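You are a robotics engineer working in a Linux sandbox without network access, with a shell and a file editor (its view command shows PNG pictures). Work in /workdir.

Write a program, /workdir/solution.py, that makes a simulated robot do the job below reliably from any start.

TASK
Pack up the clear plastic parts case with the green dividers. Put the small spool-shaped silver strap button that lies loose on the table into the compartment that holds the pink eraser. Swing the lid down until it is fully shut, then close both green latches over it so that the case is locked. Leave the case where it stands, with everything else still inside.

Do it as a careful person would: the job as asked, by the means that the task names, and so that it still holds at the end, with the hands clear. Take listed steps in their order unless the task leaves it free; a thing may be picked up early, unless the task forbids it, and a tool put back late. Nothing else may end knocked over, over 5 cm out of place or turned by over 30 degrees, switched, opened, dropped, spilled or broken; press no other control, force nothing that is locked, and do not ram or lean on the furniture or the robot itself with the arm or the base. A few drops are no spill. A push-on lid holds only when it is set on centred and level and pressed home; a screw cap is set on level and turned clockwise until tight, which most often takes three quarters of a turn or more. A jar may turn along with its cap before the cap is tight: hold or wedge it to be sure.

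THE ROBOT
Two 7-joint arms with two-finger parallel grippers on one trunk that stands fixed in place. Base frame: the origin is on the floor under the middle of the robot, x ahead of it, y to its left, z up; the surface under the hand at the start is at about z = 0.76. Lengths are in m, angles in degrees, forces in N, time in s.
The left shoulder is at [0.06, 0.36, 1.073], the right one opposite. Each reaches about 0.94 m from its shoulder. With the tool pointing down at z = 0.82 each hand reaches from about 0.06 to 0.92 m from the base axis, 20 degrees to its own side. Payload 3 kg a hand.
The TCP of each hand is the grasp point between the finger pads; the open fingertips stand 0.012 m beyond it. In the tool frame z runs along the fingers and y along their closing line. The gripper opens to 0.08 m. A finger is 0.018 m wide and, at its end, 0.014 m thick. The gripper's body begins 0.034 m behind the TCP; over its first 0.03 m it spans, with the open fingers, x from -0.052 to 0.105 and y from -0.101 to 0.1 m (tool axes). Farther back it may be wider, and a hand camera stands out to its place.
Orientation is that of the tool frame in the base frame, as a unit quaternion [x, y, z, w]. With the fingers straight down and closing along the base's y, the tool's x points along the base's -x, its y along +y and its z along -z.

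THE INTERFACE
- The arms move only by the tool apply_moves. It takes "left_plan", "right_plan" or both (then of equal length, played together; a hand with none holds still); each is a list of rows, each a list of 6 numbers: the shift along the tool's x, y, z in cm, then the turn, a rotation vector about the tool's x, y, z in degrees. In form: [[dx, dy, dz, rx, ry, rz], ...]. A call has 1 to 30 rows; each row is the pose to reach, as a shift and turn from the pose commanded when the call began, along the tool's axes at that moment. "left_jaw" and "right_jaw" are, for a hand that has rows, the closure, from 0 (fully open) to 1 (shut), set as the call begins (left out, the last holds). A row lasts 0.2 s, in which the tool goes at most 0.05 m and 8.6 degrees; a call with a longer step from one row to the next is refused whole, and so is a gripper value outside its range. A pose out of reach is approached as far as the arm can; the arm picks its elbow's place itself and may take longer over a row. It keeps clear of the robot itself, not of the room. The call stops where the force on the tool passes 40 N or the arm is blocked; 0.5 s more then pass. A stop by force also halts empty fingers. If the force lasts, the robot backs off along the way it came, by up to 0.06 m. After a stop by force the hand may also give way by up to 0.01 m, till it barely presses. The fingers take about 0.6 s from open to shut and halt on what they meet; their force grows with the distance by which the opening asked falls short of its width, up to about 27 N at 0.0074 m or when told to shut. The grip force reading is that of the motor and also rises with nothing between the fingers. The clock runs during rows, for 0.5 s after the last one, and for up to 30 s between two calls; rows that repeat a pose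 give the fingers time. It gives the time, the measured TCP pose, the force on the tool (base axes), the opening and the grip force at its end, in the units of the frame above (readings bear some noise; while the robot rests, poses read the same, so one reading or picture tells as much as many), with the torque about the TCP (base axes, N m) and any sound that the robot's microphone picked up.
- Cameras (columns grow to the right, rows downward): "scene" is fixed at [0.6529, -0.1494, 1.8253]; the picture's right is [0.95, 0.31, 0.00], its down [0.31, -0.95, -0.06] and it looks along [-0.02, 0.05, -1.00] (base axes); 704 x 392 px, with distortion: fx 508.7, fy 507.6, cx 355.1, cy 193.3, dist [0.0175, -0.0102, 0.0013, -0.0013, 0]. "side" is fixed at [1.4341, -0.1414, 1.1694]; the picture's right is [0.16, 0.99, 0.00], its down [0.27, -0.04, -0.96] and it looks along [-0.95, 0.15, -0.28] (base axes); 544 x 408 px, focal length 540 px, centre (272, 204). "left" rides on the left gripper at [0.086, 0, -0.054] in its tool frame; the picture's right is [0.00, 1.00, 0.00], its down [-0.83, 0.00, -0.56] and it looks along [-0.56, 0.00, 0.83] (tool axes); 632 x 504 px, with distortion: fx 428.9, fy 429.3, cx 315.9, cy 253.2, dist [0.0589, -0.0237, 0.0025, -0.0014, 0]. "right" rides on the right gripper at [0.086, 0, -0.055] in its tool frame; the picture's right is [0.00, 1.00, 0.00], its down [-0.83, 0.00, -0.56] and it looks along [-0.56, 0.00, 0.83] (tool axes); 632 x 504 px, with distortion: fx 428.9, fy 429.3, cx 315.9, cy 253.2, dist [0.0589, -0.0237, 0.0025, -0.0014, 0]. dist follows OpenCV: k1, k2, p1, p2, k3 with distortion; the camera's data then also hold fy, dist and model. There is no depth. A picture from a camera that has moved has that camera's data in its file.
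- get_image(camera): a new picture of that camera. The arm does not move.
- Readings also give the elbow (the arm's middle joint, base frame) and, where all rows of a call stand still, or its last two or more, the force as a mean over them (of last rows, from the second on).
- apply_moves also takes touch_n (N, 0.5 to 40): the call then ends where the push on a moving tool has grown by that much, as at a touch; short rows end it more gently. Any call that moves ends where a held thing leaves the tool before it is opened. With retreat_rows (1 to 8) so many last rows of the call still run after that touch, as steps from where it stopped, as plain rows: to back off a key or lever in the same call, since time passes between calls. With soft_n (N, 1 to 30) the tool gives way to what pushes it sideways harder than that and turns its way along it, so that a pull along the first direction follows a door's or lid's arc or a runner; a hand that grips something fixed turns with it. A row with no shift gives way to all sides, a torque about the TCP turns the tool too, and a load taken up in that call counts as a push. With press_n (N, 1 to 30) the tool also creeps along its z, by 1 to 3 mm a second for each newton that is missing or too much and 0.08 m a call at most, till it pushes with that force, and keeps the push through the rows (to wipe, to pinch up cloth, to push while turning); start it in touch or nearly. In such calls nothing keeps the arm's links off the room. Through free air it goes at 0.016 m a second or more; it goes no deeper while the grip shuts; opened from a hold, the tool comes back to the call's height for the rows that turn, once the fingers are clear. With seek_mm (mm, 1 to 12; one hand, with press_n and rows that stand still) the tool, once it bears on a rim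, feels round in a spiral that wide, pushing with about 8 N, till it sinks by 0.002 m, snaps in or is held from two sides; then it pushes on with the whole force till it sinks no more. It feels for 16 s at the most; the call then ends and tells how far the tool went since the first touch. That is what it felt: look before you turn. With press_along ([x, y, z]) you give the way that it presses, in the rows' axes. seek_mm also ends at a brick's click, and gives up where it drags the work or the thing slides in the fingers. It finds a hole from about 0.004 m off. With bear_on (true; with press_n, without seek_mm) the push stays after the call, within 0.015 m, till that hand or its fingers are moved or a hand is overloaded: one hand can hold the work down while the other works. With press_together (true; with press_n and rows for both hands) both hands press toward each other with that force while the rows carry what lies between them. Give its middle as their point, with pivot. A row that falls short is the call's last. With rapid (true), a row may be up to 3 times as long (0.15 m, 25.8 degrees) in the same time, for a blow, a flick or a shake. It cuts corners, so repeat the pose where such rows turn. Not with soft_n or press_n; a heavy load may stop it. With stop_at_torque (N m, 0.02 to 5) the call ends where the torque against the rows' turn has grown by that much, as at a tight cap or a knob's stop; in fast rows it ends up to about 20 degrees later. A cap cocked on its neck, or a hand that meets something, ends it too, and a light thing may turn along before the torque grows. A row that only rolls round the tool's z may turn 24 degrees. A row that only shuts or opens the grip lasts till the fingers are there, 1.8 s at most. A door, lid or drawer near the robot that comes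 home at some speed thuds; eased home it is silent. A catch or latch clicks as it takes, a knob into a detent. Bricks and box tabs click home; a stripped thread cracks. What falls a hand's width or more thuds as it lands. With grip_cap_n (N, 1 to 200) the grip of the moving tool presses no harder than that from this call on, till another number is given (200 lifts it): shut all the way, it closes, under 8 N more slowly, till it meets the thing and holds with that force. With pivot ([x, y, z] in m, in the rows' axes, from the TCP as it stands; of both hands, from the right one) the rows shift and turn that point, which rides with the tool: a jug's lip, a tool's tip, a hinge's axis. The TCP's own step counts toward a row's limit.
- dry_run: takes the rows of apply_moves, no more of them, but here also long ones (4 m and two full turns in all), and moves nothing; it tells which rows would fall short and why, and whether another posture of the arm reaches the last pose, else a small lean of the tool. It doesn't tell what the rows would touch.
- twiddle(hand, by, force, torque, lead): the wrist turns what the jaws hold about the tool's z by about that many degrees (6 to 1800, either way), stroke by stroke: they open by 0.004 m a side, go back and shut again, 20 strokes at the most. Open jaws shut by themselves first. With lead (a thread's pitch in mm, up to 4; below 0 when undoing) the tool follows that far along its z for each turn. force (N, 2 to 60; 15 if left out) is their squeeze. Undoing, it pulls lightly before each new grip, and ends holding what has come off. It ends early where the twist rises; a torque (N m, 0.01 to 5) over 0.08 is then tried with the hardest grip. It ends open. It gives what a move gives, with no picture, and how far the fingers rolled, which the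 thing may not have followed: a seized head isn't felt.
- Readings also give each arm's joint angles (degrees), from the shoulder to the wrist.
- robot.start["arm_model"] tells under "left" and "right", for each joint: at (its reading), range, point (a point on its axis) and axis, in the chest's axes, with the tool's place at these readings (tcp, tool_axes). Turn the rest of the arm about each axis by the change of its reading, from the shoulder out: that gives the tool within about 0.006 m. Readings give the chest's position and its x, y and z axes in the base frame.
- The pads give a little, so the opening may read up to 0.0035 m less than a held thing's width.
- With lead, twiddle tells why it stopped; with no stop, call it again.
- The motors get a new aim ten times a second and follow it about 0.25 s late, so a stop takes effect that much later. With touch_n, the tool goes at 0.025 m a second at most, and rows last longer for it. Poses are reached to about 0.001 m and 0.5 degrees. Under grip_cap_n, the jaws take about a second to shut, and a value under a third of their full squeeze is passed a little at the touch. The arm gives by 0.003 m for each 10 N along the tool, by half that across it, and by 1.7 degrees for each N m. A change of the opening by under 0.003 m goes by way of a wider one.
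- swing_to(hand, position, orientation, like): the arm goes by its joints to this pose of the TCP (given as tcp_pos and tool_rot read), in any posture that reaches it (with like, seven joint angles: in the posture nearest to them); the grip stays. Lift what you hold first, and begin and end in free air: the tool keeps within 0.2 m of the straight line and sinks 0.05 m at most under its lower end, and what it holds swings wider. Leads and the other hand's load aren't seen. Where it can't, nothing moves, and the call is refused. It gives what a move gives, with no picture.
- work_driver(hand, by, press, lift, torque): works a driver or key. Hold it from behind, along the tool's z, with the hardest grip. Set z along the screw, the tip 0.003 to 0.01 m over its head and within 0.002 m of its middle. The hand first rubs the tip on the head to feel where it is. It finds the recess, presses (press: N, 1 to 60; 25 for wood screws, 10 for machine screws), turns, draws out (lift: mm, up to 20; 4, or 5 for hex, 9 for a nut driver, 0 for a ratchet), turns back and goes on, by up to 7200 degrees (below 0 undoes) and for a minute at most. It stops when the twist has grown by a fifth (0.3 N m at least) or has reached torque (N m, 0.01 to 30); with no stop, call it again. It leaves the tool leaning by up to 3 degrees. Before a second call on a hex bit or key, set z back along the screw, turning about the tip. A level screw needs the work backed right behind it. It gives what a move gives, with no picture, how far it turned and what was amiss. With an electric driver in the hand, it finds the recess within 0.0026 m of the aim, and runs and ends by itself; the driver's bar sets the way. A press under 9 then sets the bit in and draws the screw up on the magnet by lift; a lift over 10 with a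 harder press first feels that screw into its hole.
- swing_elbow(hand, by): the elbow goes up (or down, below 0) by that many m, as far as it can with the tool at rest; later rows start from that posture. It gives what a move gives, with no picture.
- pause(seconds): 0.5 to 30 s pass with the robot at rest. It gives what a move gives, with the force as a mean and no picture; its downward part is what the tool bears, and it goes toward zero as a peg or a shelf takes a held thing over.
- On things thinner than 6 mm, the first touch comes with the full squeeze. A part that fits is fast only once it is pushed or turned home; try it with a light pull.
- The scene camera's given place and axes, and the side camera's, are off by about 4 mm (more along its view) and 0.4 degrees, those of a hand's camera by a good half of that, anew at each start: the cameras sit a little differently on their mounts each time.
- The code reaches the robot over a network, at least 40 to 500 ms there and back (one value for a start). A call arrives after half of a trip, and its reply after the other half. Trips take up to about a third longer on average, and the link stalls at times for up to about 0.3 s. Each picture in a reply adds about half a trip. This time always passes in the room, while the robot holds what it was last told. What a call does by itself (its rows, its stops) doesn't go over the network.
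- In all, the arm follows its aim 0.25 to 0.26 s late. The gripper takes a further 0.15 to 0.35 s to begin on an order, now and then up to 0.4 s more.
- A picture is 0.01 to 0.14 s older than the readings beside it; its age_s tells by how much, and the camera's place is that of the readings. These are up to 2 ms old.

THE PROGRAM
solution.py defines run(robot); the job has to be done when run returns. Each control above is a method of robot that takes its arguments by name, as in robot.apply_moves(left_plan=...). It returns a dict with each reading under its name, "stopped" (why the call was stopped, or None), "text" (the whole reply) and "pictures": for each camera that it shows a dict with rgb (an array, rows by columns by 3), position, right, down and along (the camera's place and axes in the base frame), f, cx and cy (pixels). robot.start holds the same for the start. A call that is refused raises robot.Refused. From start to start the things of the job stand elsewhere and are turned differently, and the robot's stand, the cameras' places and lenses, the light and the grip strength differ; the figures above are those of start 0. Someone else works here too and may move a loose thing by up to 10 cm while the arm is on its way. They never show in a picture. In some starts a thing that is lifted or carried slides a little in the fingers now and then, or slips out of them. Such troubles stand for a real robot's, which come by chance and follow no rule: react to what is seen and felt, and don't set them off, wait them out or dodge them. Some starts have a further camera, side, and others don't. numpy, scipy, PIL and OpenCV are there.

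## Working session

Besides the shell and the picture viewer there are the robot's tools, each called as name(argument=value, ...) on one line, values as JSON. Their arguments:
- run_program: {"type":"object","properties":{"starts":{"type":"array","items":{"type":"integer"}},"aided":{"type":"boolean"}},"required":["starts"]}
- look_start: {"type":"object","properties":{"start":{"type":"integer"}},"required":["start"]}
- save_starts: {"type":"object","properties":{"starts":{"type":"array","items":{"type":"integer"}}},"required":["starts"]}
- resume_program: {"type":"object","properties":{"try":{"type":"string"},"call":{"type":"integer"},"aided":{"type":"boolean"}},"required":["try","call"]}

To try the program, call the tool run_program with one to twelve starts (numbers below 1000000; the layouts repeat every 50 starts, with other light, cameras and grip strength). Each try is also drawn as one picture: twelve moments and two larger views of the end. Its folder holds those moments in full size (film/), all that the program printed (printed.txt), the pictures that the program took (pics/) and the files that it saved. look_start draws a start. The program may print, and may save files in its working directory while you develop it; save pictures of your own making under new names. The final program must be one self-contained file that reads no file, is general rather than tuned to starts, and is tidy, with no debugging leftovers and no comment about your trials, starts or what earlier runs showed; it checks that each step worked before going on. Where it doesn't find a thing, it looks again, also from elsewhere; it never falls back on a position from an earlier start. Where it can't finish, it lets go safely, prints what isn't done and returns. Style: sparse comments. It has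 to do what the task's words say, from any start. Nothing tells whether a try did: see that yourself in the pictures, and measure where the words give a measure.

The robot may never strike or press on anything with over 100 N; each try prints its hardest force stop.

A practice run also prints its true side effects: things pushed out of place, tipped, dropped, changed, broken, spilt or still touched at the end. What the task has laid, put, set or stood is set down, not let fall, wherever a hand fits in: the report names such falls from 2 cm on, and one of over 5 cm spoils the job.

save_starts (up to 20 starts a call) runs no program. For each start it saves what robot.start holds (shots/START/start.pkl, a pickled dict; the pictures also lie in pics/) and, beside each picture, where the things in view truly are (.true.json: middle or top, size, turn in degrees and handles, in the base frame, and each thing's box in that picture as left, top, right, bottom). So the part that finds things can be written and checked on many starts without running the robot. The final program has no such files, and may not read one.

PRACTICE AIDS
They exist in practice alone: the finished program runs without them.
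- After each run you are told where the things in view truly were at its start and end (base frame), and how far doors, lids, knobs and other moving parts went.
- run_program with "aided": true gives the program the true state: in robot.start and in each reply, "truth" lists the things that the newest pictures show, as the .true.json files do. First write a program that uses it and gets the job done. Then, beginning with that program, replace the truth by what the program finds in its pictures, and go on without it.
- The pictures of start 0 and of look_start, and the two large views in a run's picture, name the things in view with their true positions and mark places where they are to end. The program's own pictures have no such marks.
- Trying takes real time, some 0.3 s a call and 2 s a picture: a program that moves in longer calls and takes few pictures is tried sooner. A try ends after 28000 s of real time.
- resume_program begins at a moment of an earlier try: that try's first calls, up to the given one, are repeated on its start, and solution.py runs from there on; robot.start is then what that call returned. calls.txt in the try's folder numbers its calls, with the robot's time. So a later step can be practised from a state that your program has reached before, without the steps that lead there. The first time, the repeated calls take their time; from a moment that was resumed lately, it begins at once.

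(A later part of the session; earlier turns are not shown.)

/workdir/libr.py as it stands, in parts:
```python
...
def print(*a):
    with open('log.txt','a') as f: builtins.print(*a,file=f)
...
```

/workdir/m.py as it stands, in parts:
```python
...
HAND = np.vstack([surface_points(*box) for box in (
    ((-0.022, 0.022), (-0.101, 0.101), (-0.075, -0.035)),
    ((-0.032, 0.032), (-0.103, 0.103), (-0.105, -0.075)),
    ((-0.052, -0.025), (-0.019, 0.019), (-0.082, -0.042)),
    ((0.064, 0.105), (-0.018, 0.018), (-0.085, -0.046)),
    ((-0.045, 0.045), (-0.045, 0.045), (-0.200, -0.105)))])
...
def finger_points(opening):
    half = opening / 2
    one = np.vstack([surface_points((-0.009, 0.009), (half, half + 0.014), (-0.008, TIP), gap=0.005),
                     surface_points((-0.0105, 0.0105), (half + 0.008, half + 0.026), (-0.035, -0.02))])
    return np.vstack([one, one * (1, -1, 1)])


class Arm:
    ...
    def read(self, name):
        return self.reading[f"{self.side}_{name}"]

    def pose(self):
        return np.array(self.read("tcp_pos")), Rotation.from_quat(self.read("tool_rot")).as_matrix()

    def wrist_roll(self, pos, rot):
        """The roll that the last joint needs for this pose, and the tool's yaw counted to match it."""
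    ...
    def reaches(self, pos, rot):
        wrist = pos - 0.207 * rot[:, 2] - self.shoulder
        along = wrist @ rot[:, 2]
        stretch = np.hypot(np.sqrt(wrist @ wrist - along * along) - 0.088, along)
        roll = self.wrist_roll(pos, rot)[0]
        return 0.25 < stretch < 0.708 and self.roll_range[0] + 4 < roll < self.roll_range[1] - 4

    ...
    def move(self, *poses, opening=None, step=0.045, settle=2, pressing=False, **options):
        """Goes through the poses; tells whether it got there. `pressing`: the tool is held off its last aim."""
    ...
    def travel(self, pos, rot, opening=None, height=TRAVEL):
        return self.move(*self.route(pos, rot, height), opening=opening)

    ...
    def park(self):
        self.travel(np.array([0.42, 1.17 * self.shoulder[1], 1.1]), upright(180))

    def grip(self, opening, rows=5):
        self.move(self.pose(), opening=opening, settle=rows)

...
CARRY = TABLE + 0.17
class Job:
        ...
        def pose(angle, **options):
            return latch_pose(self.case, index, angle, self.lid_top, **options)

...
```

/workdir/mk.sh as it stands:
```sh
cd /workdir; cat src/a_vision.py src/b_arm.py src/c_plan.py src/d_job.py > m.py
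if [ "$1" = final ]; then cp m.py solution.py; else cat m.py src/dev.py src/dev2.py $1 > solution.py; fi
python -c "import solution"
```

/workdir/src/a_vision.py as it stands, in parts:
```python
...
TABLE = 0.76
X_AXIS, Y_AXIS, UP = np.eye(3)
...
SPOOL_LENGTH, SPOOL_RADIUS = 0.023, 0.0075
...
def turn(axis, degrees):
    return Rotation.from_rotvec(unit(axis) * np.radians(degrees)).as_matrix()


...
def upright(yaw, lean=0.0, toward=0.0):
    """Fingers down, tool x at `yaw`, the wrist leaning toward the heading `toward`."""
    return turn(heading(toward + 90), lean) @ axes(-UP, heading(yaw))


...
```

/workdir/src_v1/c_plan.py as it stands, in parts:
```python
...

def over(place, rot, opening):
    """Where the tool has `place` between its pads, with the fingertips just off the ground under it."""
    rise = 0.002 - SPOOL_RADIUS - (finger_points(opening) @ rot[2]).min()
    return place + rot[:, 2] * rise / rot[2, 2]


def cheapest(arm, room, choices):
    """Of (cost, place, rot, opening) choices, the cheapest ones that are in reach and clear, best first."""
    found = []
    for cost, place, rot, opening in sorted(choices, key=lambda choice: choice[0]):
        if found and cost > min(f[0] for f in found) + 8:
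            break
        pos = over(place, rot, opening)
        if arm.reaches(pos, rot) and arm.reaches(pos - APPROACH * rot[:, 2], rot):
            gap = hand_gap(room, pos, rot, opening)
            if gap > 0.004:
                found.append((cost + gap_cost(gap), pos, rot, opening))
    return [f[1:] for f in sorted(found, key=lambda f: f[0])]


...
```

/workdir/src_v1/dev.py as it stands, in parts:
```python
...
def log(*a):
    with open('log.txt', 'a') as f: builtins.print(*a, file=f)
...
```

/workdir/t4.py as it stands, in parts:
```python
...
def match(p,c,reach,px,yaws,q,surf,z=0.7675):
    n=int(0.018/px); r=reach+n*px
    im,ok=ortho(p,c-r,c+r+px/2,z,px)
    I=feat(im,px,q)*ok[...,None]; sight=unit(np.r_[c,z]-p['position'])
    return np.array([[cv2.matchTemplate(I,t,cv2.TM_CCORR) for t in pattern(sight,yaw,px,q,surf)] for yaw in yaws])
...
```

```bash
cd /workdir; cat > lg.py <<'E'
import sys,re
d,a,b=sys.argv[1],int(sys.argv[2]),int(sys.argv[3]); k=0
for l in open(f'/workdir/runs/{d}/log.txt'):
    m=re.match(r'#(\d+)',l)
    if m: k=int(m.group(1))
    if a<=k<=b:
        l=l.rstrip().replace('array','').replace('np.float64','').replace(', ',' ')
        l=re.sub(r'stopped in row (\d+) \(\w+ hand\): the force on the tool changed.*?\[\(',r'TOUCH@\1 [(',l)
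        if ' pic ' in l: l=l[:l.find('[')] if '[' in l else l
        print(l[:260])
E
python lg.py 016_start0 31 42; echo; python lg.py 016_start48 31 38; python lg.py 016_start48 49 60
```

```text
#31 l t=47.6 n=4 p=[0.823 0.2012 1.034] z=[-0. -0.] q7=11.7 F=[0.3 0.1 0.1] op=0.0799 g=0.1 [(0.853 0.21 0.767 20.0) (0.66 -0.216 176.0) 100.0 80.0 80.0]
#32 pic p13 left 
  spool_candidates 19.9s [(0.57 ([0.8519 0.2108]) 20.0) (0.56 ([0.8519 0.2106]) 20.0) (0.29 ([0.6635 0.3831]) 280.0) (0.28 ([ 0.8575 -0.053 ]) 280.0)]
  cheapest 0.8s (69 (([0.8497 0.2064 0.781 ]) ([ 0.1564  0.3052 -0.9393]) ([-0.     -0.9511 -0.309 ]) (0.038)))
#33 dry every row is in reach
#34 l t=75.9 n=18 p=[0.8318 0.1719 0.8783] z=[0.16 0.3 ] q7=108.8 F=[0.3 0.2 -0.8] op=0.0379 g=0.1 [(0.853 0.21 0.767 20.0) (0.66 -0.216 176.0) 100.0 80.0 80.0]
#35 pic p14 left 
  near 0.53 [0.8505 0.208  0.7675] 10.0
#36 l t=78.1 n=5 p=[0.842 0.1887 0.8243] z=[0.15 0.31] q7=108.7 F=[1.0 0.2 -0.1] op=0.0379 g=0.0 [(0.853 0.21 0.767 20.0) (0.66 -0.216 176.0) 100.0 80.0 80.0]
#37 pic p15 left 
  near 0.45 [0.8505 0.2066 0.7675] 10.0
#38 l t=80.0 n=4 p=[0.8485 0.1993 0.7925] z=[0.16 0.3 ] q7=108.4 F=[0.0 0.6 0.5] op=0.0379 g=0.0 [(0.853 0.21 0.767 20.0) (0.66 -0.216 176.0) 100.0 80.0 80.0]
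#39 l t=81.7 n=5 p=[0.8483 0.2028 0.7809] z=[0.16 0.3 ] q7=108.4 F=[0.1 0.4 -0.5] op=0.0379 g=0.0 [(0.853 0.21 0.767 20.0) (0.66 -0.216 176.0) 100.0 80.0 80.0]
#40 l t=84.0 n=6 p=[0.8486 0.2021 0.7831] z=[0.16 0.3 ] q7=108.0 F=[0.2 -2.1 2.6] op=0.0 g=21.1 [(0.864 0.215 0.767 5.0) (0.66 -0.216 176.0) 100.0 80.0 80.0]
#41 l t=86.5 n=6 p=[0.8484 0.2027 0.7811] z=[0.16 0.3 ] q7=108.0 F=[-0.6 -0.2 0.4] op=0.0379 g=0.0 [(0.879 0.218 0.767 9.0) (0.66 -0.216 176.0) 100.0 80.0 80.0]
#42 l t=88.3 n=5 p=[0.8275 0.1692 0.8847] z=[0.16 0.3 ] q7=109.0 F=[0.3 0.2 -0.6] op=0.0379 g=0.0 [(0.879 0.218 0.767 9.0) (0.66 -0.216 176.0) 100.0 80.0 80.0]

#31 l t=53.1 n=4 p=[0.8203 0.2015 1.0321] z=[-0.   -0.01] q7=11.6 F=[-0.7 0.7 0.5] op=0.0799 g=0.0 [(0.889 0.204 0.768 -13.0) (0.66 -0.216 176.0) 100.0 80.0 80.0]
#32 pic p13 left 
  spool_candidates 19.8s [(0.63 ([0.8895 0.2045]) 350.0) (0.63 ([0.8895 0.2043]) 350.0) (0.31 ([0.7681 0.0913]) 120.0) (0.31 ([0.7681 0.0908]) 120.0)]
  cheapest 0.6s (38 (([0.8828 0.2    0.7846]) ([ 0.3554  0.2358 -0.9045]) ([-0.1651 -0.9366 -0.309 ]) (0.033)))
#33 dry every row is in reach
#34 l t=81.0 n=16 p=[0.843 0.1757 0.8823] z=[0.36 0.24] q7=100.2 F=[-0.4 -0.2 0.7] op=0.0333 g=0.0 [(0.889 0.204 0.768 -13.0) (0.66 -0.216 176.0) 100.0 80.0 80.0]
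#35 pic p14 left 
  near 0.53 [0.8874 0.201  0.7675] 340.0
#36 l t=83.5 n=5 p=[0.865 0.1853 0.8242] z=[0.35 0.24] q7=99.5 F=[-0.4 0.4 0.2] op=0.0333 g=0.1 [(0.889 0.204 0.768 -13.0) (0.66 -0.216 176.0) 100.0 80.0 80.0]
#37 pic p15 left 
  near 0.4 [0.8923 0.201  0.7675] 250.0
#38 l t=85.7 n=4 p=[0.8425 0.1697 0.8873] z=[0.36 0.24] q7=100.0 F=[-0.1 -0.3 0.9] op=0.0333 g=0.2 [(0.889 0.204 0.768 -13.0) (0.66 -0.216 176.0) 100.0 80.0 80.0]
#49 dry every row is in reach
#50 l t=116.7 n=14 p=[0.8475 0.1993 0.8864] z=[0.32 0.04] q7=67.2 F=[-0.5 -0.6 -0.2] op=0.0376 g=0.1 [(0.889 0.204 0.768 -13.0) (0.66 -0.216 176.0) 100.0 80.0 80.0]
#51 pic p21 left 
  near 0.59 [0.8881 0.2024 0.7675] 340.0
#52 l t=119.2 n=5 p=[0.8684 0.2003 0.8276] z=[0.33 0.04] q7=68.1 F=[-0.8 -0.6 0.1] op=0.0376 g=0.1 [(0.889 0.204 0.768 -13.0) (0.66 -0.216 176.0) 100.0 80.0 80.0]
#53 pic p22 left 
  near 0.52 [0.8881 0.2031 0.7675] 340.0
#54 l t=121.5 n=4 p=[0.8788 0.2025 0.7944] z=[0.32 0.05] q7=68.6 F=[0.5 -0.8 0.2] op=0.0376 g=0.1 [(0.889 0.204 0.768 -13.0) (0.66 -0.216 176.0) 100.0 80.0 80.0]
#55 l t=123.4 n=5 p=[0.8835 0.2018 0.7827] z=[0.32 0.04] q7=68.2 F=[-0.3 -0.1 1.1] op=0.0376 g=0.1 TOUCH@5 [(0.889 0.204 0.768 -13.0) (0.66 -0.216 176.0) 100.0 80.0 80.0]
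#56 l t=124.8 n=3 p=[0.883 0.202 0.7839] z=[0.32 0.04] q7=68.2 F=[0.4 0.0 0.2] op=0.0376 g=0.0 [(0.89 0.207 0.767 -15.0) (0.66 -0.216 176.0) 100.0 80.0 80.0]
#57 l t=127.4 n=6 p=[0.883 0.202 0.7839] z=[0.32 0.05] q7=69.0 F=[0.7 0.5 -0.1] op=0.0 g=28.7 [(0.907 0.201 0.767 -34.0) (0.66 -0.216 176.0) 100.0 80.0 80.0]
#58 l t=129.8 n=6 p=[0.883 0.202 0.7838] z=[0.32 0.05] q7=69.0 F=[1.1 0.0 -0.8] op=0.0383 g=0.1 [(0.907 0.201 0.767 -34.0) (0.66 -0.216 176.0) 100.0 80.0 80.0]
#59 l t=131.7 n=5 p=[0.8458 0.1984 0.8868] z=[0.33 0.04] q7=67.6 F=[-0.3 -0.1 0.1] op=0.0383 g=0.0 [(0.907 0.201 0.767 -34.0) (0.66 -0.216 176.0) 100.0 80.0 80.0]
#60 l t=135.3 n=14 p=[0.6093 0.1729 1.0311] z=[ 0. -0.] q7=18.4 F=[1.0 -0.1 -0.1] op=0.0799 g=0.1 [(0.907 0.201 0.767 -34.0) (0.66 -0.216 176.0) 100.0 80.0 80.0]
```

```bash
cd /workdir; python lg.py 016_start12 54 120 | sed 's/\[([-0-9. ]*) /[/'
```

```text
#54 pic p18 right 
  fit_case 0.2s (([ 0.7101 -0.2159]) (-3.53) ([80. 80.]) 0.96 ([0. 0. 0.]))
#55 r t=106.5 n=7 p=[0.7035 -0.3425 0.9521] z=[0. 0.] q7=17.2 F=[0.0 -1.0 0.1] op=0.0002 g=30.4 [(0.71 -0.216 176.0) 100.0 80.0 80.0]
#56 r t=108.1 n=5 p=[0.7021 -0.3452 0.9023] z=[0. 0.] q7=19.3 F=[0.8 0.5 -0.9] op=0.0002 g=30.1 [(0.71 -0.216 176.0) 100.0 80.0 80.0]
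#57 r t=112.4 n=19 p=[0.7132 -0.1903 0.8333] z=[0. 0.] q7=35.5 F=[-0.5 -0.6 -0.2] op=0.0002 g=30.4 [(0.71 -0.216 176.0) 9.3 80.0 80.0]
#58 r t=115.5 n=15 p=[0.7123 -0.1874 0.8158] z=[0. 0.] q7=35.6 F=[-0.9 0.1 -0.2] op=0.0002 g=30.4 TOUCH@13 [(0.71 -0.216 176.0) -0.0 80.0 80.0]
#59 r t=116.7 n=3 p=[0.7122 -0.1876 0.8306] z=[0. 0.] q7=35.2 F=[-0.5 0.1 0.2] op=0.0002 g=30.2 [(0.71 -0.216 176.0) -0.0 80.0 80.0]
#60 r t=119.1 n=8 p=[0.6602 -0.176 1.0204] z=[0. 0.] q7=30.8 F=[-0.7 -0.5 -0.1] op=0.0002 g=30.6 [(0.71 -0.216 176.0) -0.0 80.0 80.0]
#61 pic p19 right 
  fit_case 0.4s (([ 0.7113 -0.2155]) (-3.44) ([80. 80.]) 0.89 ([0. 0. 0.]))
#62 r t=121.9 n=8 p=[0.7878 -0.1427 0.8477] z=[-0.02 -0.43] q7=37.1 F=[-0.2 -0.1 -0.5] op=0.0776 g=0.0 [(0.71 -0.216 176.0) -0.0 80.0 80.0]
#63 r t=123.5 n=5 p=[0.7898 -0.145 0.8033] z=[-0.03 -0.44] q7=36.5 F=[0.3 0.0 -0.5] op=0.0776 g=0.1 [(0.71 -0.216 176.0) -0.0 80.0 80.0]
#64 r t=125.5 n=7 p=[0.7899 -0.1447 0.7968] z=[-0.02 -0.44] q7=36.6 F=[1.5 -0.4 7.1] op=0.0782 g=1.5 [(0.71 -0.216 176.0) -0.0 80.0 80.0]
#65 r t=126.4 n=2 p=[0.7901 -0.1472 0.7996] z=[-0.02 -0.41] q7=37.1 F=[0.8 1.1 8.9] op=0.0717 g=1.5 [(0.711 -0.215 176.0) -0.0 73.7 80.0]
#66 r t=127.9 n=2 p=[0.7899 -0.1482 0.8028] z=[-0.01 -0.34] q7=38.4 F=[0.6 1.3 8.4] op=0.0686 g=0.5 [(0.711 -0.215 176.0) -0.0 60.2 80.0]
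#67 r t=128.8 n=2 p=[0.79 -0.1502 0.8055] z=[-0.01 -0.3 ] q7=38.1 F=[-0.6 1.0 9.1] op=0.0638 g=0.9 [(0.711 -0.215 176.0) -0.0 53.1 80.0]
#68 r t=129.8 n=2 p=[0.7899 -0.1521 0.8066] z=[-0.01 -0.28] q7=37.9 F=[1.5 1.7 10.2] op=0.06 g=0.6 [(0.711 -0.215 177.0) -0.0 46.6 80.0]
#69 r t=131.2 n=2 p=[0.7899 -0.1569 0.8083] z=[-0.01 -0.24] q7=37.7 F=[0.9 -3.8 9.2] op=0.0557 g=3.1 [(0.712 -0.215 177.0) -0.0 29.1 80.0]
#70 r t=132.7 n=2 p=[0.7902 -0.1597 0.8103] z=[-0.  -0.2] q7=37.3 F=[1.4 -3.6 9.0] op=0.0499 g=2.5 [(0.713 -0.213 177.0) -0.0 18.9 80.0]
#71 r t=133.7 n=2 p=[0.7901 -0.1609 0.8115] z=[-0.   -0.18] q7=36.6 F=[2.0 -0.1 9.0] op=0.0443 g=1.3 heard: click [(0.713 -0.212 177.0) -0.0 -0.0 80.0]
#72 r t=134.6 n=2 p=[0.7903 -0.1594 0.8108] z=[-0.01 -0.18] q7=36.8 F=[-1.9 -3.0 11.5] op=0.0498 g=2.1 [(0.713 -0.212 177.0) -0.0 -0.0 80.0]
#73 r t=136.4 n=6 p=[0.7891 -0.1594 0.8739] z=[-0.01 -0.17] q7=35.3 F=[0.0 0.6 -0.1] op=0.049 g=0.1 [(0.713 -0.212 177.0) -0.0 -0.0 80.0]
#74 r t=138.6 n=8 p=[0.661 -0.1759 1.0205] z=[-0.  0.] q7=31.1 F=[0.3 -0.5 -0.1] op=0.049 g=0.2 [(0.713 -0.212 177.0) -0.0 -0.0 80.0]
#75 pic p20 right 
  fit_case 0.5s (([ 0.7134 -0.2119]) (-3.01) ([80.  0.]) 0.9 ([0. 0. 0.]))
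#76 r t=144.2 n=22 p=[0.642 -0.1374 0.9405] z=[-0.16 -0.35] q7=-104.8 F=[0.4 -0.1 -0.5] op=0.0774 g=0.1 [(0.713 -0.212 177.0) -0.0 -0.0 80.0]
#77 r t=146.1 n=7 p=[0.6385 -0.132 0.8482] z=[-0.02 -0.44] q7=-116.2 F=[0.0 0.1 0.2] op=0.0774 g=0.0 [(0.713 -0.212 177.0) -0.0 -0.0 80.0]
#78 r t=147.7 n=5 p=[0.6392 -0.1323 0.8039] z=[-0.02 -0.44] q7=-114.7 F=[0.1 0.5 -0.4] op=0.0774 g=0.1 [(0.713 -0.212 177.0) -0.0 -0.0 80.0]
#79 r t=149.7 n=7 p=[0.6386 -0.1306 0.7963] z=[-0.02 -0.45] q7=-114.4 F=[-5.1 -1.9 15.4] op=0.0781 g=4.6 [(0.713 -0.212 177.0) -0.0 -0.0 80.0]
#80 r t=151.1 n=2 p=[0.6387 -0.1328 0.7992] z=[-0.02 -0.41] q7=-114.7 F=[-3.5 0.1 14.9] op=0.0723 g=2.3 [(0.713 -0.212 177.0) -0.0 -0.0 79.8]
#81 r t=152.6 n=2 p=[0.6393 -0.1337 0.8025] z=[-0.01 -0.34] q7=-115.1 F=[-2.3 0.1 14.0] op=0.0698 g=8.0 [(0.714 -0.212 177.0) -0.0 -0.0 77.3]
#82 r t=153.5 n=2 p=[0.6389 -0.1348 0.8056] z=[-0.01 -0.29] q7=-115.7 F=[-0.3 2.4 14.0] op=0.0651 g=4.9 [(0.714 -0.213 177.0) -0.0 -0.0 69.3]
#83 r t=154.5 n=2 p=[0.6385 -0.1354 0.8069] z=[-0.   -0.27] q7=-116.1 F=[1.5 3.9 13.7] op=0.0612 g=4.2 [(0.714 -0.213 177.0) -0.0 -0.0 64.8]
#84 r t=156.0 n=2 p=[0.6386 -0.1381 0.8086] z=[-0.   -0.23] q7=-117.1 F=[0.5 5.4 13.7] op=0.0564 g=4.3 [(0.714 -0.215 177.0) -0.0 -0.0 57.9]
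#85 r t=157.4 n=2 p=[0.6377 -0.141 0.8103] z=[-0.  -0.2] q7=-117.3 F=[-0.5 6.6 13.4] op=0.0496 g=0.0 [(0.714 -0.22 178.0) -0.0 -0.0 51.7]
#86 r t=158.9 n=2 p=[0.6386 -0.148 0.8112] z=[-0.   -0.18] q7=-117.9 F=[-1.0 -4.1 15.8] op=0.0458 g=3.7 [(0.715 -0.224 179.0) -0.0 -0.0 48.1]
#87 r t=159.8 n=2 p=[0.6384 -0.1479 0.8122] z=[-0.   -0.16] q7=-118.2 F=[1.0 0.6 14.6] op=0.04 g=4.0 [(0.715 -0.224 179.0) -0.0 -0.0 43.7]
#88 r t=160.8 n=2 p=[0.6378 -0.1485 0.8128] z=[ 0.   -0.16] q7=-118.4 F=[1.3 6.9 14.2] op=0.034 g=4.6 [(0.716 -0.226 179.0) -0.0 -0.0 41.1]
#89 r t=162.3 n=2 p=[0.6374 -0.152 0.812] z=[-0.   -0.21] q7=-118.0 F=[0.7 3.8 13.3] op=0.0271 g=4.0 [(0.715 -0.234 180.0) -0.0 -0.0 42.8]
#90 r t=163.7 n=2 p=[0.6376 -0.1509 0.8111] z=[-0.   -0.22] q7=-117.5 F=[-1.5 0.4 14.6] op=0.0322 g=1.0 [(0.716 -0.235 180.0) -0.0 -0.0 46.4]
#91 r t=165.5 n=6 p=[0.6357 -0.1531 0.8729] z=[-0.01 -0.21] q7=-120.2 F=[-0.6 -0.3 0.7] op=0.0321 g=0.0 [(0.715 -0.235 -180.0) -0.0 -0.0 46.4]
#92 r t=170.4 n=22 p=[0.6575 -0.1698 1.0155] z=[-0.03  0.04] q7=-8.7 F=[0.2 0.3 1.1] op=0.0321 g=0.0 [(0.715 -0.235 -180.0) -0.0 -0.0 46.4]
#93 r t=172.6 n=8 p=[0.6636 -0.1747 1.022] z=[-0.  0.] q7=32.0 F=[-0.2 0.0 -0.3] op=0.0321 g=0.1 [(0.715 -0.235 -180.0) -0.0 -0.0 46.4]
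#94 pic p21 right 
  fit_case 0.4s (([ 0.7153 -0.23  ]) (0.6) ([32.5  0. ]) 0.82 ([0. 0. 0.]))
#95 r t=178.2 n=22 p=[0.64 -0.1668 0.9407] z=[-0.06 -0.17] q7=-109.1 F=[0.8 0.7 1.0] op=0.0561 g=0.0 [(0.715 -0.235 -180.0) -0.0 -0.0 46.4]
#96 r t=180.2 n=7 p=[0.6351 -0.1647 0.859] z=[ 0.01 -0.21] q7=-123.0 F=[0.6 -0.2 0.8] op=0.0561 g=0.0 [(0.715 -0.235 -180.0) -0.0 -0.0 46.4]
#97 r t=181.7 n=5 p=[0.6363 -0.1665 0.8156] z=[ 0.   -0.21] q7=-121.4 F=[0.4 -0.3 0.2] op=0.0561 g=0.0 [(0.715 -0.235 -180.0) -0.0 -0.0 46.4]
#98 r t=183.7 n=7 p=[0.636 -0.1662 0.809] z=[ 0.   -0.22] q7=-120.6 F=[-2.8 -3.3 13.8] op=0.0572 g=4.0 [(0.716 -0.237 -179.0) -0.0 -0.0 56.1]
#99 r t=185.1 n=2 p=[0.6362 -0.1663 0.8108] z=[ 0.   -0.19] q7=-121.1 F=[-2.0 2.4 12.8] op=0.0482 g=0.6 [(0.716 -0.239 -179.0) -0.0 -0.0 49.7]
#100 r t=186.1 n=2 p=[0.6363 -0.168 0.8117] z=[-0.   -0.17] q7=-121.9 F=[-1.3 5.0 12.2] op=0.0432 g=0.0 [(0.717 -0.24 -179.0) -0.0 -0.0 45.5]
#101 r t=187.0 n=2 p=[0.6368 -0.1721 0.8122] z=[ 0.   -0.15] q7=-122.4 F=[0.3 4.5 11.1] op=0.0375 g=1.5 [(0.718 -0.245 -178.0) -0.0 -0.0 42.2]
#102 r t=188.0 n=2 p=[0.6368 -0.1747 0.8127] z=[ 0.01 -0.17] q7=-122.2 F=[-0.3 4.7 11.4] op=0.0322 g=3.3 [(0.719 -0.249 -178.0) -0.0 -0.0 41.1]
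#103 r t=188.9 n=2 p=[0.6368 -0.1739 0.812] z=[-0.   -0.19] q7=-122.0 F=[-1.9 -0.6 12.3] op=0.0367 g=1.7 [(0.719 -0.25 -177.0) -0.0 -0.0 41.7]
#104 r t=190.7 n=6 p=[0.6363 -0.176 0.8759] z=[-0.   -0.18] q7=-125.1 F=[-1.0 -0.3 0.6] op=0.0362 g=0.1 [(0.719 -0.25 -177.0) -0.0 -0.0 41.7]
#105 r t=195.8 n=22 p=[0.6558 -0.1899 1.0129] z=[-0.03  0.03] q7=-13.4 F=[-0.3 -0.3 0.2] op=0.0362 g=0.0 [(0.719 -0.25 -177.0) -0.0 -0.0 41.7]
#106 r t=198.0 n=8 p=[0.6634 -0.1946 1.0197] z=[0.   0.01] q7=26.5 F=[-0.2 0.7 -0.1] op=0.0362 g=0.0 [(0.719 -0.25 -177.0) -0.0 -0.0 41.7]
#107 pic p22 right 
  fit_case 0.4s (([ 0.7196 -0.2451]) (3.36) ([30.8  0. ]) 0.82 ([0. 0. 0.]))
#108 r t=203.5 n=22 p=[0.638 -0.1863 0.9407] z=[-0.06 -0.18] q7=-112.9 F=[-0.4 -0.3 0.2] op=0.0555 g=0.1 [(0.719 -0.25 -177.0) -0.0 -0.0 41.7]
#109 r t=205.5 n=7 p=[0.6361 -0.1864 0.8601] z=[ 0.01 -0.21] q7=-126.9 F=[0.2 -0.7 -0.7] op=0.0555 g=0.0 [(0.719 -0.25 -177.0) -0.0 -0.0 41.7]
#110 r t=207.0 n=5 p=[0.6365 -0.183 0.8152] z=[ 0.01 -0.2 ] q7=-124.6 F=[-0.3 0.3 0.3] op=0.0555 g=0.0 [(0.719 -0.25 -177.0) -0.0 -0.0 41.7]
#111 r t=209.0 n=7 p=[0.6363 -0.1838 0.8091] z=[ 0.02 -0.22] q7=-124.1 F=[-0.9 0.3 13.2] op=0.0555 g=1.1 [(0.719 -0.25 -177.0) -0.0 -0.0 41.7]
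#112 r t=210.4 n=2 p=[0.6368 -0.1878 0.8105] z=[ 0.01 -0.2 ] q7=-125.0 F=[-2.1 0.0 13.1] op=0.0476 g=0.9 [(0.72 -0.25 -177.0) -0.0 -0.0 21.2]
#113 r t=211.4 n=2 p=[0.6373 -0.1899 0.8116] z=[ 0.01 -0.17] q7=-125.6 F=[-1.5 0.3 13.2] op=0.0418 g=0.5 [(0.72 -0.249 -177.0) -0.0 -0.0 21.2]
#114 r t=212.9 n=2 p=[0.6374 -0.1924 0.8121] z=[ 0.01 -0.17] q7=-126.2 F=[-1.7 1.3 11.3] op=0.0364 g=0.2 heard: click [(0.72 -0.249 -177.0) -0.0 -0.0 -0.0]
#115 r t=213.8 n=2 p=[0.6377 -0.192 0.8116] z=[ 0.01 -0.17] q7=-126.1 F=[-1.7 -1.2 10.9] op=0.0417 g=1.3 [(0.72 -0.25 -177.0) -0.0 -0.0 -0.0]
#116 r t=215.6 n=6 p=[0.6369 -0.192 0.8761] z=[ 0.01 -0.16] q7=-129.2 F=[-0.1 0.0 0.1] op=0.0416 g=0.0 [(0.72 -0.25 -177.0) -0.0 -0.0 -0.0]
#117 r t=220.5 n=22 p=[0.6571 -0.2076 1.013] z=[-0.02  0.03] q7=-18.0 F=[0.8 0.3 0.0] op=0.0416 g=0.2 [(0.72 -0.25 -177.0) -0.0 -0.0 -0.0]
#118 r t=222.7 n=8 p=[0.6656 -0.2129 1.0204] z=[0. 0.] q7=22.5 F=[0.4 0.5 -0.6] op=0.0416 g=0.1 [(0.72 -0.25 -177.0) -0.0 -0.0 -0.0]
#119 pic p23 right 
  fit_case 0.4s (([ 0.7204 -0.2496]) (3.42) ([0. 0.]) 0.85 ([0. 0. 0.]))
#120 r t=225.7 n=10 p=[0.4197 -0.4228 1.1007] z=[-0. -0.] q7=-25.7 F=[-0.1 -0.7 -1.5] op=0.0416 g=0.1 [(0.72 -0.25 -177.0) -0.0 -0.0 -0.0]
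```

```bash
cd /workdir; python - <<'E'
s=open('src/c_plan.py').read()
i=s.index("def over("); j=s.index("def cheapest")
s=s[:i]+'''def over(place, rot, opening):
    """Where the tool has `place` between its pads, toward their lower side, with the fingertips on the ground."""
    point = place + rot[:, 0] * np.clip(0.012 * rot[2, 0], -0.004, 0.004)
    rise = place[2] - SPOOL_RADIUS - point[2] - (finger_points(opening) @ rot[2]).min()
    return point + rot[:, 2] * rise / rot[2, 2]


'''+s[j:]
open('src/c_plan.py','w').write(s)
E
cat > src/x_grip.py <<'E'

def run(robot):
    arm = Arm(robot, 'left'); Arm(robot, 'right').park()
    def button(r):
        t = [t for t in r['truth'] if t['name'] == 'strap button']
        return (np.array(t[0]['centre'][:3]), t[0]['yaw']) if t else None
    home = np.array([0.66, 0.19, 0.7677])
    place, yaw = button(robot.start)
    for skew, pitch, roll in [(0,0,0),(20,0,0),(30,0,0),(40,0,0),(50,0,0),(60,0,0),(70,0,0),(0,-40,0),(30,-35,0),(45,-35,0),(60,-35,0),(90,-35,0),
                              (0,-20,9),(0,-20,12),(0,-20,15),(90,-20,9),(90,-20,12),(90,-20,15),(25,-25,9),(-25,-25,9),(45,-25,9),(-45,-25,9),(65,-25,9),(-65,-25,9)]:
        ty = (yaw + 90 + skew) % 180
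        opts = [upright(t) @ turn(Y_AXIS, p) @ turn(X_AXIS, r) for t in (ty, ty + 180) for p in (pitch, -pitch) for r in (roll, -roll)]
        s = np.radians(skew); opening = round(0.023 * abs(np.cos(s)) + 0.015 * abs(np.sin(s)) + 0.010, 3)
        opts = [r for r in opts if arm.reaches(place, r) and (HAND @ r.T + over(place, r, opening))[:, 2].min() > TABLE + 0.008]
        rot = min(opts, key=lambda r: (HAND @ r.T)[:, 1].max() + 0.01 * abs(arm.wrist_roll(place, r)[0]) / 100)
        if (HAND @ rot.T + place)[:, 1].max() > 0.32: log('skip', skew); continue
        pos = over(place, rot, opening); back = -rot[:, 2]
        arm.travel(pos + 0.06 * back, rot, opening=opening, height=CARRY); arm.move((pos + 0.012 * back, rot), step=0.025)
        ok = arm.move((pos - 0.002 * back, rot), step=0.003, touch_n=3); p0 = arm.pose()[0]; b0 = button(arm.reading)
        arm.grip(0); o1 = arm.read('opening')
        arm.move((pos + 0.02 * UP, rot), step=0.02); b = button(arm.reading); p, r = arm.pose()
        log(f'skew {skew} pitch {pitch} roll {roll}: touch {not ok} dz {np.round((p0 - pos) @ rot * 1000, 1)} op {o1} {arm.read("opening")} in tool', b and np.round((b[0] - p) @ r * 1000, 1),
            'rel yaw', b and round((np.degrees(np.arctan2(-r[0, 1], r[1, 1])) + 90 - b[1] + 90) % 180 - 90), 'pushed', b0 and np.round((b0[0] - place) * 1000))
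        if 0.008 < arm.read('opening'):
            pos = over(home, rot, opening); arm.move((pos + 0.012 * UP, rot), step=0.02); arm.move((pos - 0.004 * UP, rot), step=0.003, touch_n=3)
        arm.grip(opening); arm.move((pos + 0.06 * back, rot), step=0.02); arm.reading = robot.pause(seconds=2)
        b = button(arm.reading)
        if not b: log('lost'); break
        place, yaw = b; log('      now', place, yaw)
E
sh mk.sh src/x_grip.py
```

```text
(no output)
```

run_program(starts=[22], aided=true)

```text
start 22: the program ran to its end; ended at 493 s after 243 calls; force stops 0; side effects: pin was pushed out of place; picture: runs/017_start22/film.png
truly, at the start (base frame, m): strap button middle [0.677, 0.219, 0.768], turned 2.0 degrees; parts case middle [0.66, -0.216, 0.777], turned 176.0 degrees; parts case lid middle [0.655, -0.299, 0.857], turned to 100.0 degrees (shut 0.0, open 115.0); green latch middle [0.744, -0.131, 0.776], turned to 80.0 degrees (shut 0.0, open 80.0); green latch middle [0.581, -0.121, 0.776], turned to 80.0 degrees (shut 0.0, open 80.0); low e string tuning key middle [0.538, -0.432, 0.828], turned to 0.0 degrees (shut 0.0, open 360.0); a string tuning key middle [0.501, -0.429, 0.82], turned to 0.0 degrees (shut 0.0, open 360.0); high e string tuning key middle [0.545, -0.321, 0.828], turned to -0.0 degrees (shut 0.0, open 360.0); b string tuning key middle [0.508, -0.319, 0.82], turned to -0.0 degrees (shut 0.0, open 360.0); clip-on tuner middle [0.432, -0.365, 0.825], turned 176.0 degrees; neck rest middle [0.636, -0.383, 0.808], turned 176.0 degrees; g string tuning key middle [0.471, -0.316, 0.811], turned to -0.0 degrees (shut 0.0, open 360.0); spray cap middle [0.526, -0.051, 0.876], turned 180.0 degrees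; spray button middle [0.526, -0.051, 0.877], slid to -0.0 (shut 0.0, open 0.004); bone nut middle [0.59, -0.242, 0.767], turned -172.0 degrees; bone saddle middle [0.681, -0.245, 0.765], turned 178.0 degrees
truly, at the end (base frame, m): strap button middle [0.659, 0.191, 0.767], turned 140.0 degrees; parts case middle [0.66, -0.216, 0.777], turned 176.0 degrees; parts case lid middle [0.655, -0.299, 0.857], turned to 100.0 degrees (shut 0.0, open 115.0); green latch middle [0.744, -0.131, 0.776], turned to 80.0 degrees (shut 0.0, open 80.0); green latch middle [0.581, -0.121, 0.776], turned to 80.0 degrees (shut 0.0, open 80.0); sheet of plastic film middle [0.651, 0.177, 0.76], its own corners [[0.657, 0.237, 0.761], [0.591, 0.183, 0.76], [0.645, 0.117, 0.761], [0.711, 0.171, 0.76]], 100% lying open; bridge pin middle [0.625, 0.173, 0.763], turned -114.0 degrees; bridge pin middle [0.626, 0.192, 0.764], turned -126.0 degrees; bridge pin middle [0.618, 0.198, 0.764], turned -142.0 degrees; pebble middle [0.756, 0.095, 0.766], turned -172.0 degrees; back bracing plan middle [0.754, 0.051, 0.76], its own corners [[1.024, 0.244, 0.76], [0.478, 0.235, 0.76], [0.484, -0.142, 0.761], [1.03, -0.133, 0.76]], 100% lying open; spare neck tuning key middle [0.519, 0.341, 0.843], turned to 0.0 degrees (shut 0.0, open 360.0); spare neck tuning key middle [0.484, 0.328, 0.837], turned to 0.0 degrees (shut 0.0, open 360.0); long mahogany plank middle [0.783, -0.059, 0.769], turned 151.0 degrees; polish spray bottle middle [0.526, -0.051, 0.812], turned 180.0 degrees; spray button middle [0.526, -0.051, 0.877], slid to -0.0 (shut 0.0, open 0.004)
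truly, parts that move: parts case lid turns from 0 (shut) to 115 (open) degrees: 100 at the start, 100 to 100 on the way, 100 at the end; green latch turns from 0 (shut) to 80 (open) degrees: 80 at the start, 80 to 80 on the way, 80 at the end; green latch turns from 0 (shut) to 80 (open) degrees: 80 at the start, 80 to 80 on the way, 80 at the end; low e string tuning key turns from 0 (shut) to 360 (open) degrees: 0 at the start, 0 to 0 on the way, 0 at the end; a string tuning key turns from 0 (shut) to 360 (open) degrees: 0 at the start, 0 to 0 on the way, 0 at the end; high e string tuning key turns from 0 (shut) to 360 (open) degrees: -0 at the start, -0 to -0 on the way, -0 at the end; b string tuning key turns from 0 (shut) to 360 (open) degrees: -0 at the start, -0 to -0 on the way, -0 at the end; g string tuning key turns from 0 (shut) to 360 (open) degrees: -0 at the start, -0 to -0 on the way, -0 at the end
```

```bash
cd /workdir; cat runs/017_start22/log.txt
```

```text
skew 0 pitch 0 roll 0: touch True dz [ 0.6  0.7 -1.1] op 0.0226 0.0226 in tool [-0.3 -0.4  5.9] rel yaw 0 pushed [0. 0. 0.]
      now [0.659 0.195 0.767] 2.0
skew 20 pitch 0 roll 0: touch True dz [-0.8  0.7 -6.3] op 0.025 0.025 in tool [ 0.6  0.1 10.8] rel yaw 20 pushed [0. 0. 0.]
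      now [0.66  0.191 0.767] 2.0
skew 30 pitch 0 roll 0: touch True dz [ 0.9 -1.1 -2. ] op 0.0257 0.0257 in tool [-1.3 -0.4  6.7] rel yaw 31 pushed [0. 0. 0.]
      now [0.66  0.189 0.767] 1.0
skew 40 pitch 0 roll 0: touch True dz [-1.   1.  -2.1] op 0.0257 0.0257 in tool [ 1.2 -0.1  6.2] rel yaw 40 pushed [0. 0. 0.]
      now [0.66  0.19  0.767] -50.0
skew 50 pitch 0 roll 0: touch True dz [-0.1 -0.8 -5.8] op 0.0128 0.0128 in tool [-0.5  0.3 10.3] rel yaw 90 pushed [0. 0. 0.]
      now [0.661 0.189 0.767] -90.0
skew 60 pitch 0 roll 0: touch True dz [-0.5 -2.3 -2.1] op 0.0131 0.0131 in tool [ 5.9 -0.5  6. ] rel yaw -90 pushed [0. 0. 0.]
      now [0.658 0.184 0.767] -121.0
skew 70 pitch 0 roll 0: touch True dz [ 1.8 -0.7 -2.1] op 0.0133 0.0133 in tool [-2.8  0.3  6.2] rel yaw -90 pushed [0. 0. 0.]
      now [0.662 0.191 0.767] -141.0
skew 0 pitch -40 roll 0: touch True dz [-0.7  1.8 -2.8] op 0.0224 0.0224 in tool [-3.6  0.2  8.8] rel yaw 0 pushed [0. 0. 0.]
      now [0.659 0.192 0.767] -141.0
skew 30 pitch -35 roll 0: touch True dz [ 0.1  1.6 -2.4] op 0.0259 0.0259 in tool [-3.7 -0.6  8.6] rel yaw 30 pushed [0. 0. 0.]
      now [0.658 0.186 0.767] -137.0
skew 45 pitch -35 roll 0: touch True dz [ 2.1 -1.4 -0.9] op 0.0246 0.0246 in tool [-5.3  0.3  7.2] rel yaw 47 pushed [0. 0. 0.]
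      now [0.662 0.189 0.767] -139.0
skew 60 pitch -35 roll 0: touch True dz [ 1.7  0.9 -0.9] op 0.0132 0.0132 in tool [-4.8 -0.3  7.7] rel yaw 90 pushed [1. 0. 0.]
      now [0.662 0.189 0.767] -169.0
skew 90 pitch -35 roll 0: touch True dz [ 2.  -0.5 -1. ] op 0.0131 0.0131 in tool [-6.5 -0.2  7.1] rel yaw -89 pushed [0. 0. 0.]
      now [0.66  0.191 0.767] -170.0
skew 0 pitch -20 roll 9: touch True dz [-1.7 -0.8 -6.9] op 0.022 0.0219 in tool [-1.8 -0.4 17.8] rel yaw -1 pushed [0. 0. 0.]
      now [0.66  0.195 0.767] -172.0
skew 0 pitch -20 roll 12: touch True dz [ 0.5  2.1 -4. ] op 0.0223 0.0223 in tool [-3.3 -1.  15.9] rel yaw -4 pushed [0. 0. 0.]
      now [0.66  0.191 0.767] -172.0
skew 0 pitch -20 roll 15: touch True dz [ 0.  -0.1 -4.5] op 0.0 0.0 in tool [-5.   7.5 36.5] rel yaw -1 pushed [0. 0. 0.]
      now [0.672 0.2   0.767] -176.0
skew 90 pitch -20 roll 9: touch True dz [-1.7  2.5 -1.1] op 0.0128 0.0128 in tool [ 4.3 -0.2 11.1] rel yaw -89 pushed [0. 0. 0.]
      now [0.66  0.192 0.767] -175.0
skew 90 pitch -20 roll 12: touch True dz [-0.6 -1.3 -2.3] op 0.0132 0.0132 in tool [ 4.4 -0.4 12.9] rel yaw -88 pushed [ 0. -1.  0.]
      now [0.66  0.191 0.767] -173.0
skew 90 pitch -20 roll 15: touch True dz [ 1.4  1.  -2.3] op 0.0127 0.0127 in tool [ 1.8 -0.9 15.8] rel yaw -87 pushed [0. 0. 0.]
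      now [0.662 0.192 0.767] -172.0
skew 25 pitch -25 roll 9: touch True dz [-0.5  0.6 -6.2] op 0.0 0.0 in tool [ -5.5 -10.1  29.7] rel yaw 38 pushed [0. 0. 0.]
      now [0.652 0.196 0.767] 171.0
skew -25 pitch -25 roll 9: touch True dz [-0.7 -1.7 -2.2] op 0.0219 0.0219 in tool [-2.7  0.  15.2] rel yaw 3 pushed [ 1. -1.  0.]
      now [0.665 0.196 0.767] 146.0
skew 45 pitch -25 roll 9: touch True dz [ 3.3  0.5 -1.7] op 0.0251 0.0251 in tool [-6.4  0.1 13.4] rel yaw 41 pushed [0. 0. 0.]
      now [0.66  0.188 0.767] 146.0
skew -45 pitch -25 roll 9: touch True dz [ 0.7  2.1 -2.1] op 0.0252 0.0252 in tool [ 3.5  0.1 12.8] rel yaw -41 pushed [0. 0. 0.]
      now [0.662 0.19  0.767] 147.0
skew 65 pitch -25 roll 9: touch True dz [ 0.4 -0.3 -2.4] op 0.0128 0.0128 in tool [-9.   0.2 10.6] rel yaw 88 pushed [0. 0. 0.]
      now [0.663 0.186 0.767] 119.0
skew -65 pitch -25 roll 9: touch True dz [-0.5  0.8 -2.1] op 0.0129 0.0129 in tool [-1.8 -0.  12.8] rel yaw -89 pushed [0. 0. 0.]
      now [0.659 0.191 0.767] 140.0
```

```bash
cd /workdir
head -30 t12.py; python - <<'E'
import json,glob,numpy as np
for n in range(50):
    T={}
    for f in glob.glob(f'/workdir/shots/{n}/pics/*.true.json')+glob.glob(f'/workdir/shots/{n}/*.true.json'):
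        d=json.load(open(f)); d=d if isinstance(d,list) else d.get('things',d)
        for t in d:
            if 'centre' in t: T[(t['name'],tuple(t['centre']))]=t
    b=[t for k,t in T.items() if k[0]=='strap button']
    if not b: print(n,'none'); continue
    p=np.array(b[0]['centre'][:2])
    o=sorted((round(float(np.linalg.norm(np.array(t['centre'][:2])-p)),3),k[0]) for k,t in T.items() if k[0]!='strap button' and 'film' not in k[0] and 'plan' not in k[0][-5:])
    if o[0][0]<0.075: print(n,p,o[:2])
E
```

```text
import os; os.system('cat src/a_vision.py src/b_arm.py src/c_plan.py > m.py')
from m import *
import pickle,json,glob,time,types
pics=[pickle.load(open(f'runs/012_start48/p{i:02d}.pkl','rb')) for i in range(2,11)]
P=np.vstack([stereo_points(a,b) for a,b in zip(pics,pics[1:])]); np.save('cloud.npy',P[P[:,2]>0.768]-[0.66,-0.216,0])
P=np.load('cloud.npy')
arm=Arm(types.SimpleNamespace(start=pickle.load(open('shots/0/start.pkl','rb'))),'left')
for s in range(50):
    T=sum([json.load(open(f))['things'] for f in glob.glob(f'shots/{s}/pics/*.true.json')],[]); g=lambda n:[t for t in T if t['name']==n][0]
    c=np.array(g('parts case')['centre'])*[1,1,0]; b=g('strap button'); B=np.r_[b['centre'][:2],0.7675]; t0=time.time()
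    r=plan_grasp(arm,Room(P+c,B),B,b['yaw'])
    print(s,B[:2],r and (round(r[0]*1000),*r[4:],round(arm.wrist_roll(B,r[1])[0])),f'{time.time()-t0:.1f}s',end=' |\n'[s%2+1])
7 [0.686 0.224] [(0.069, 'bridge pin'), (0.204, 'spare neck tuning key')]
28 [0.56  0.206] [(0.05, 'bridge pin'), (0.064, 'bridge pin')]
33 [0.508 0.276] [(0.066, 'spare neck tuning key'), (0.326, 'spray button')]
```

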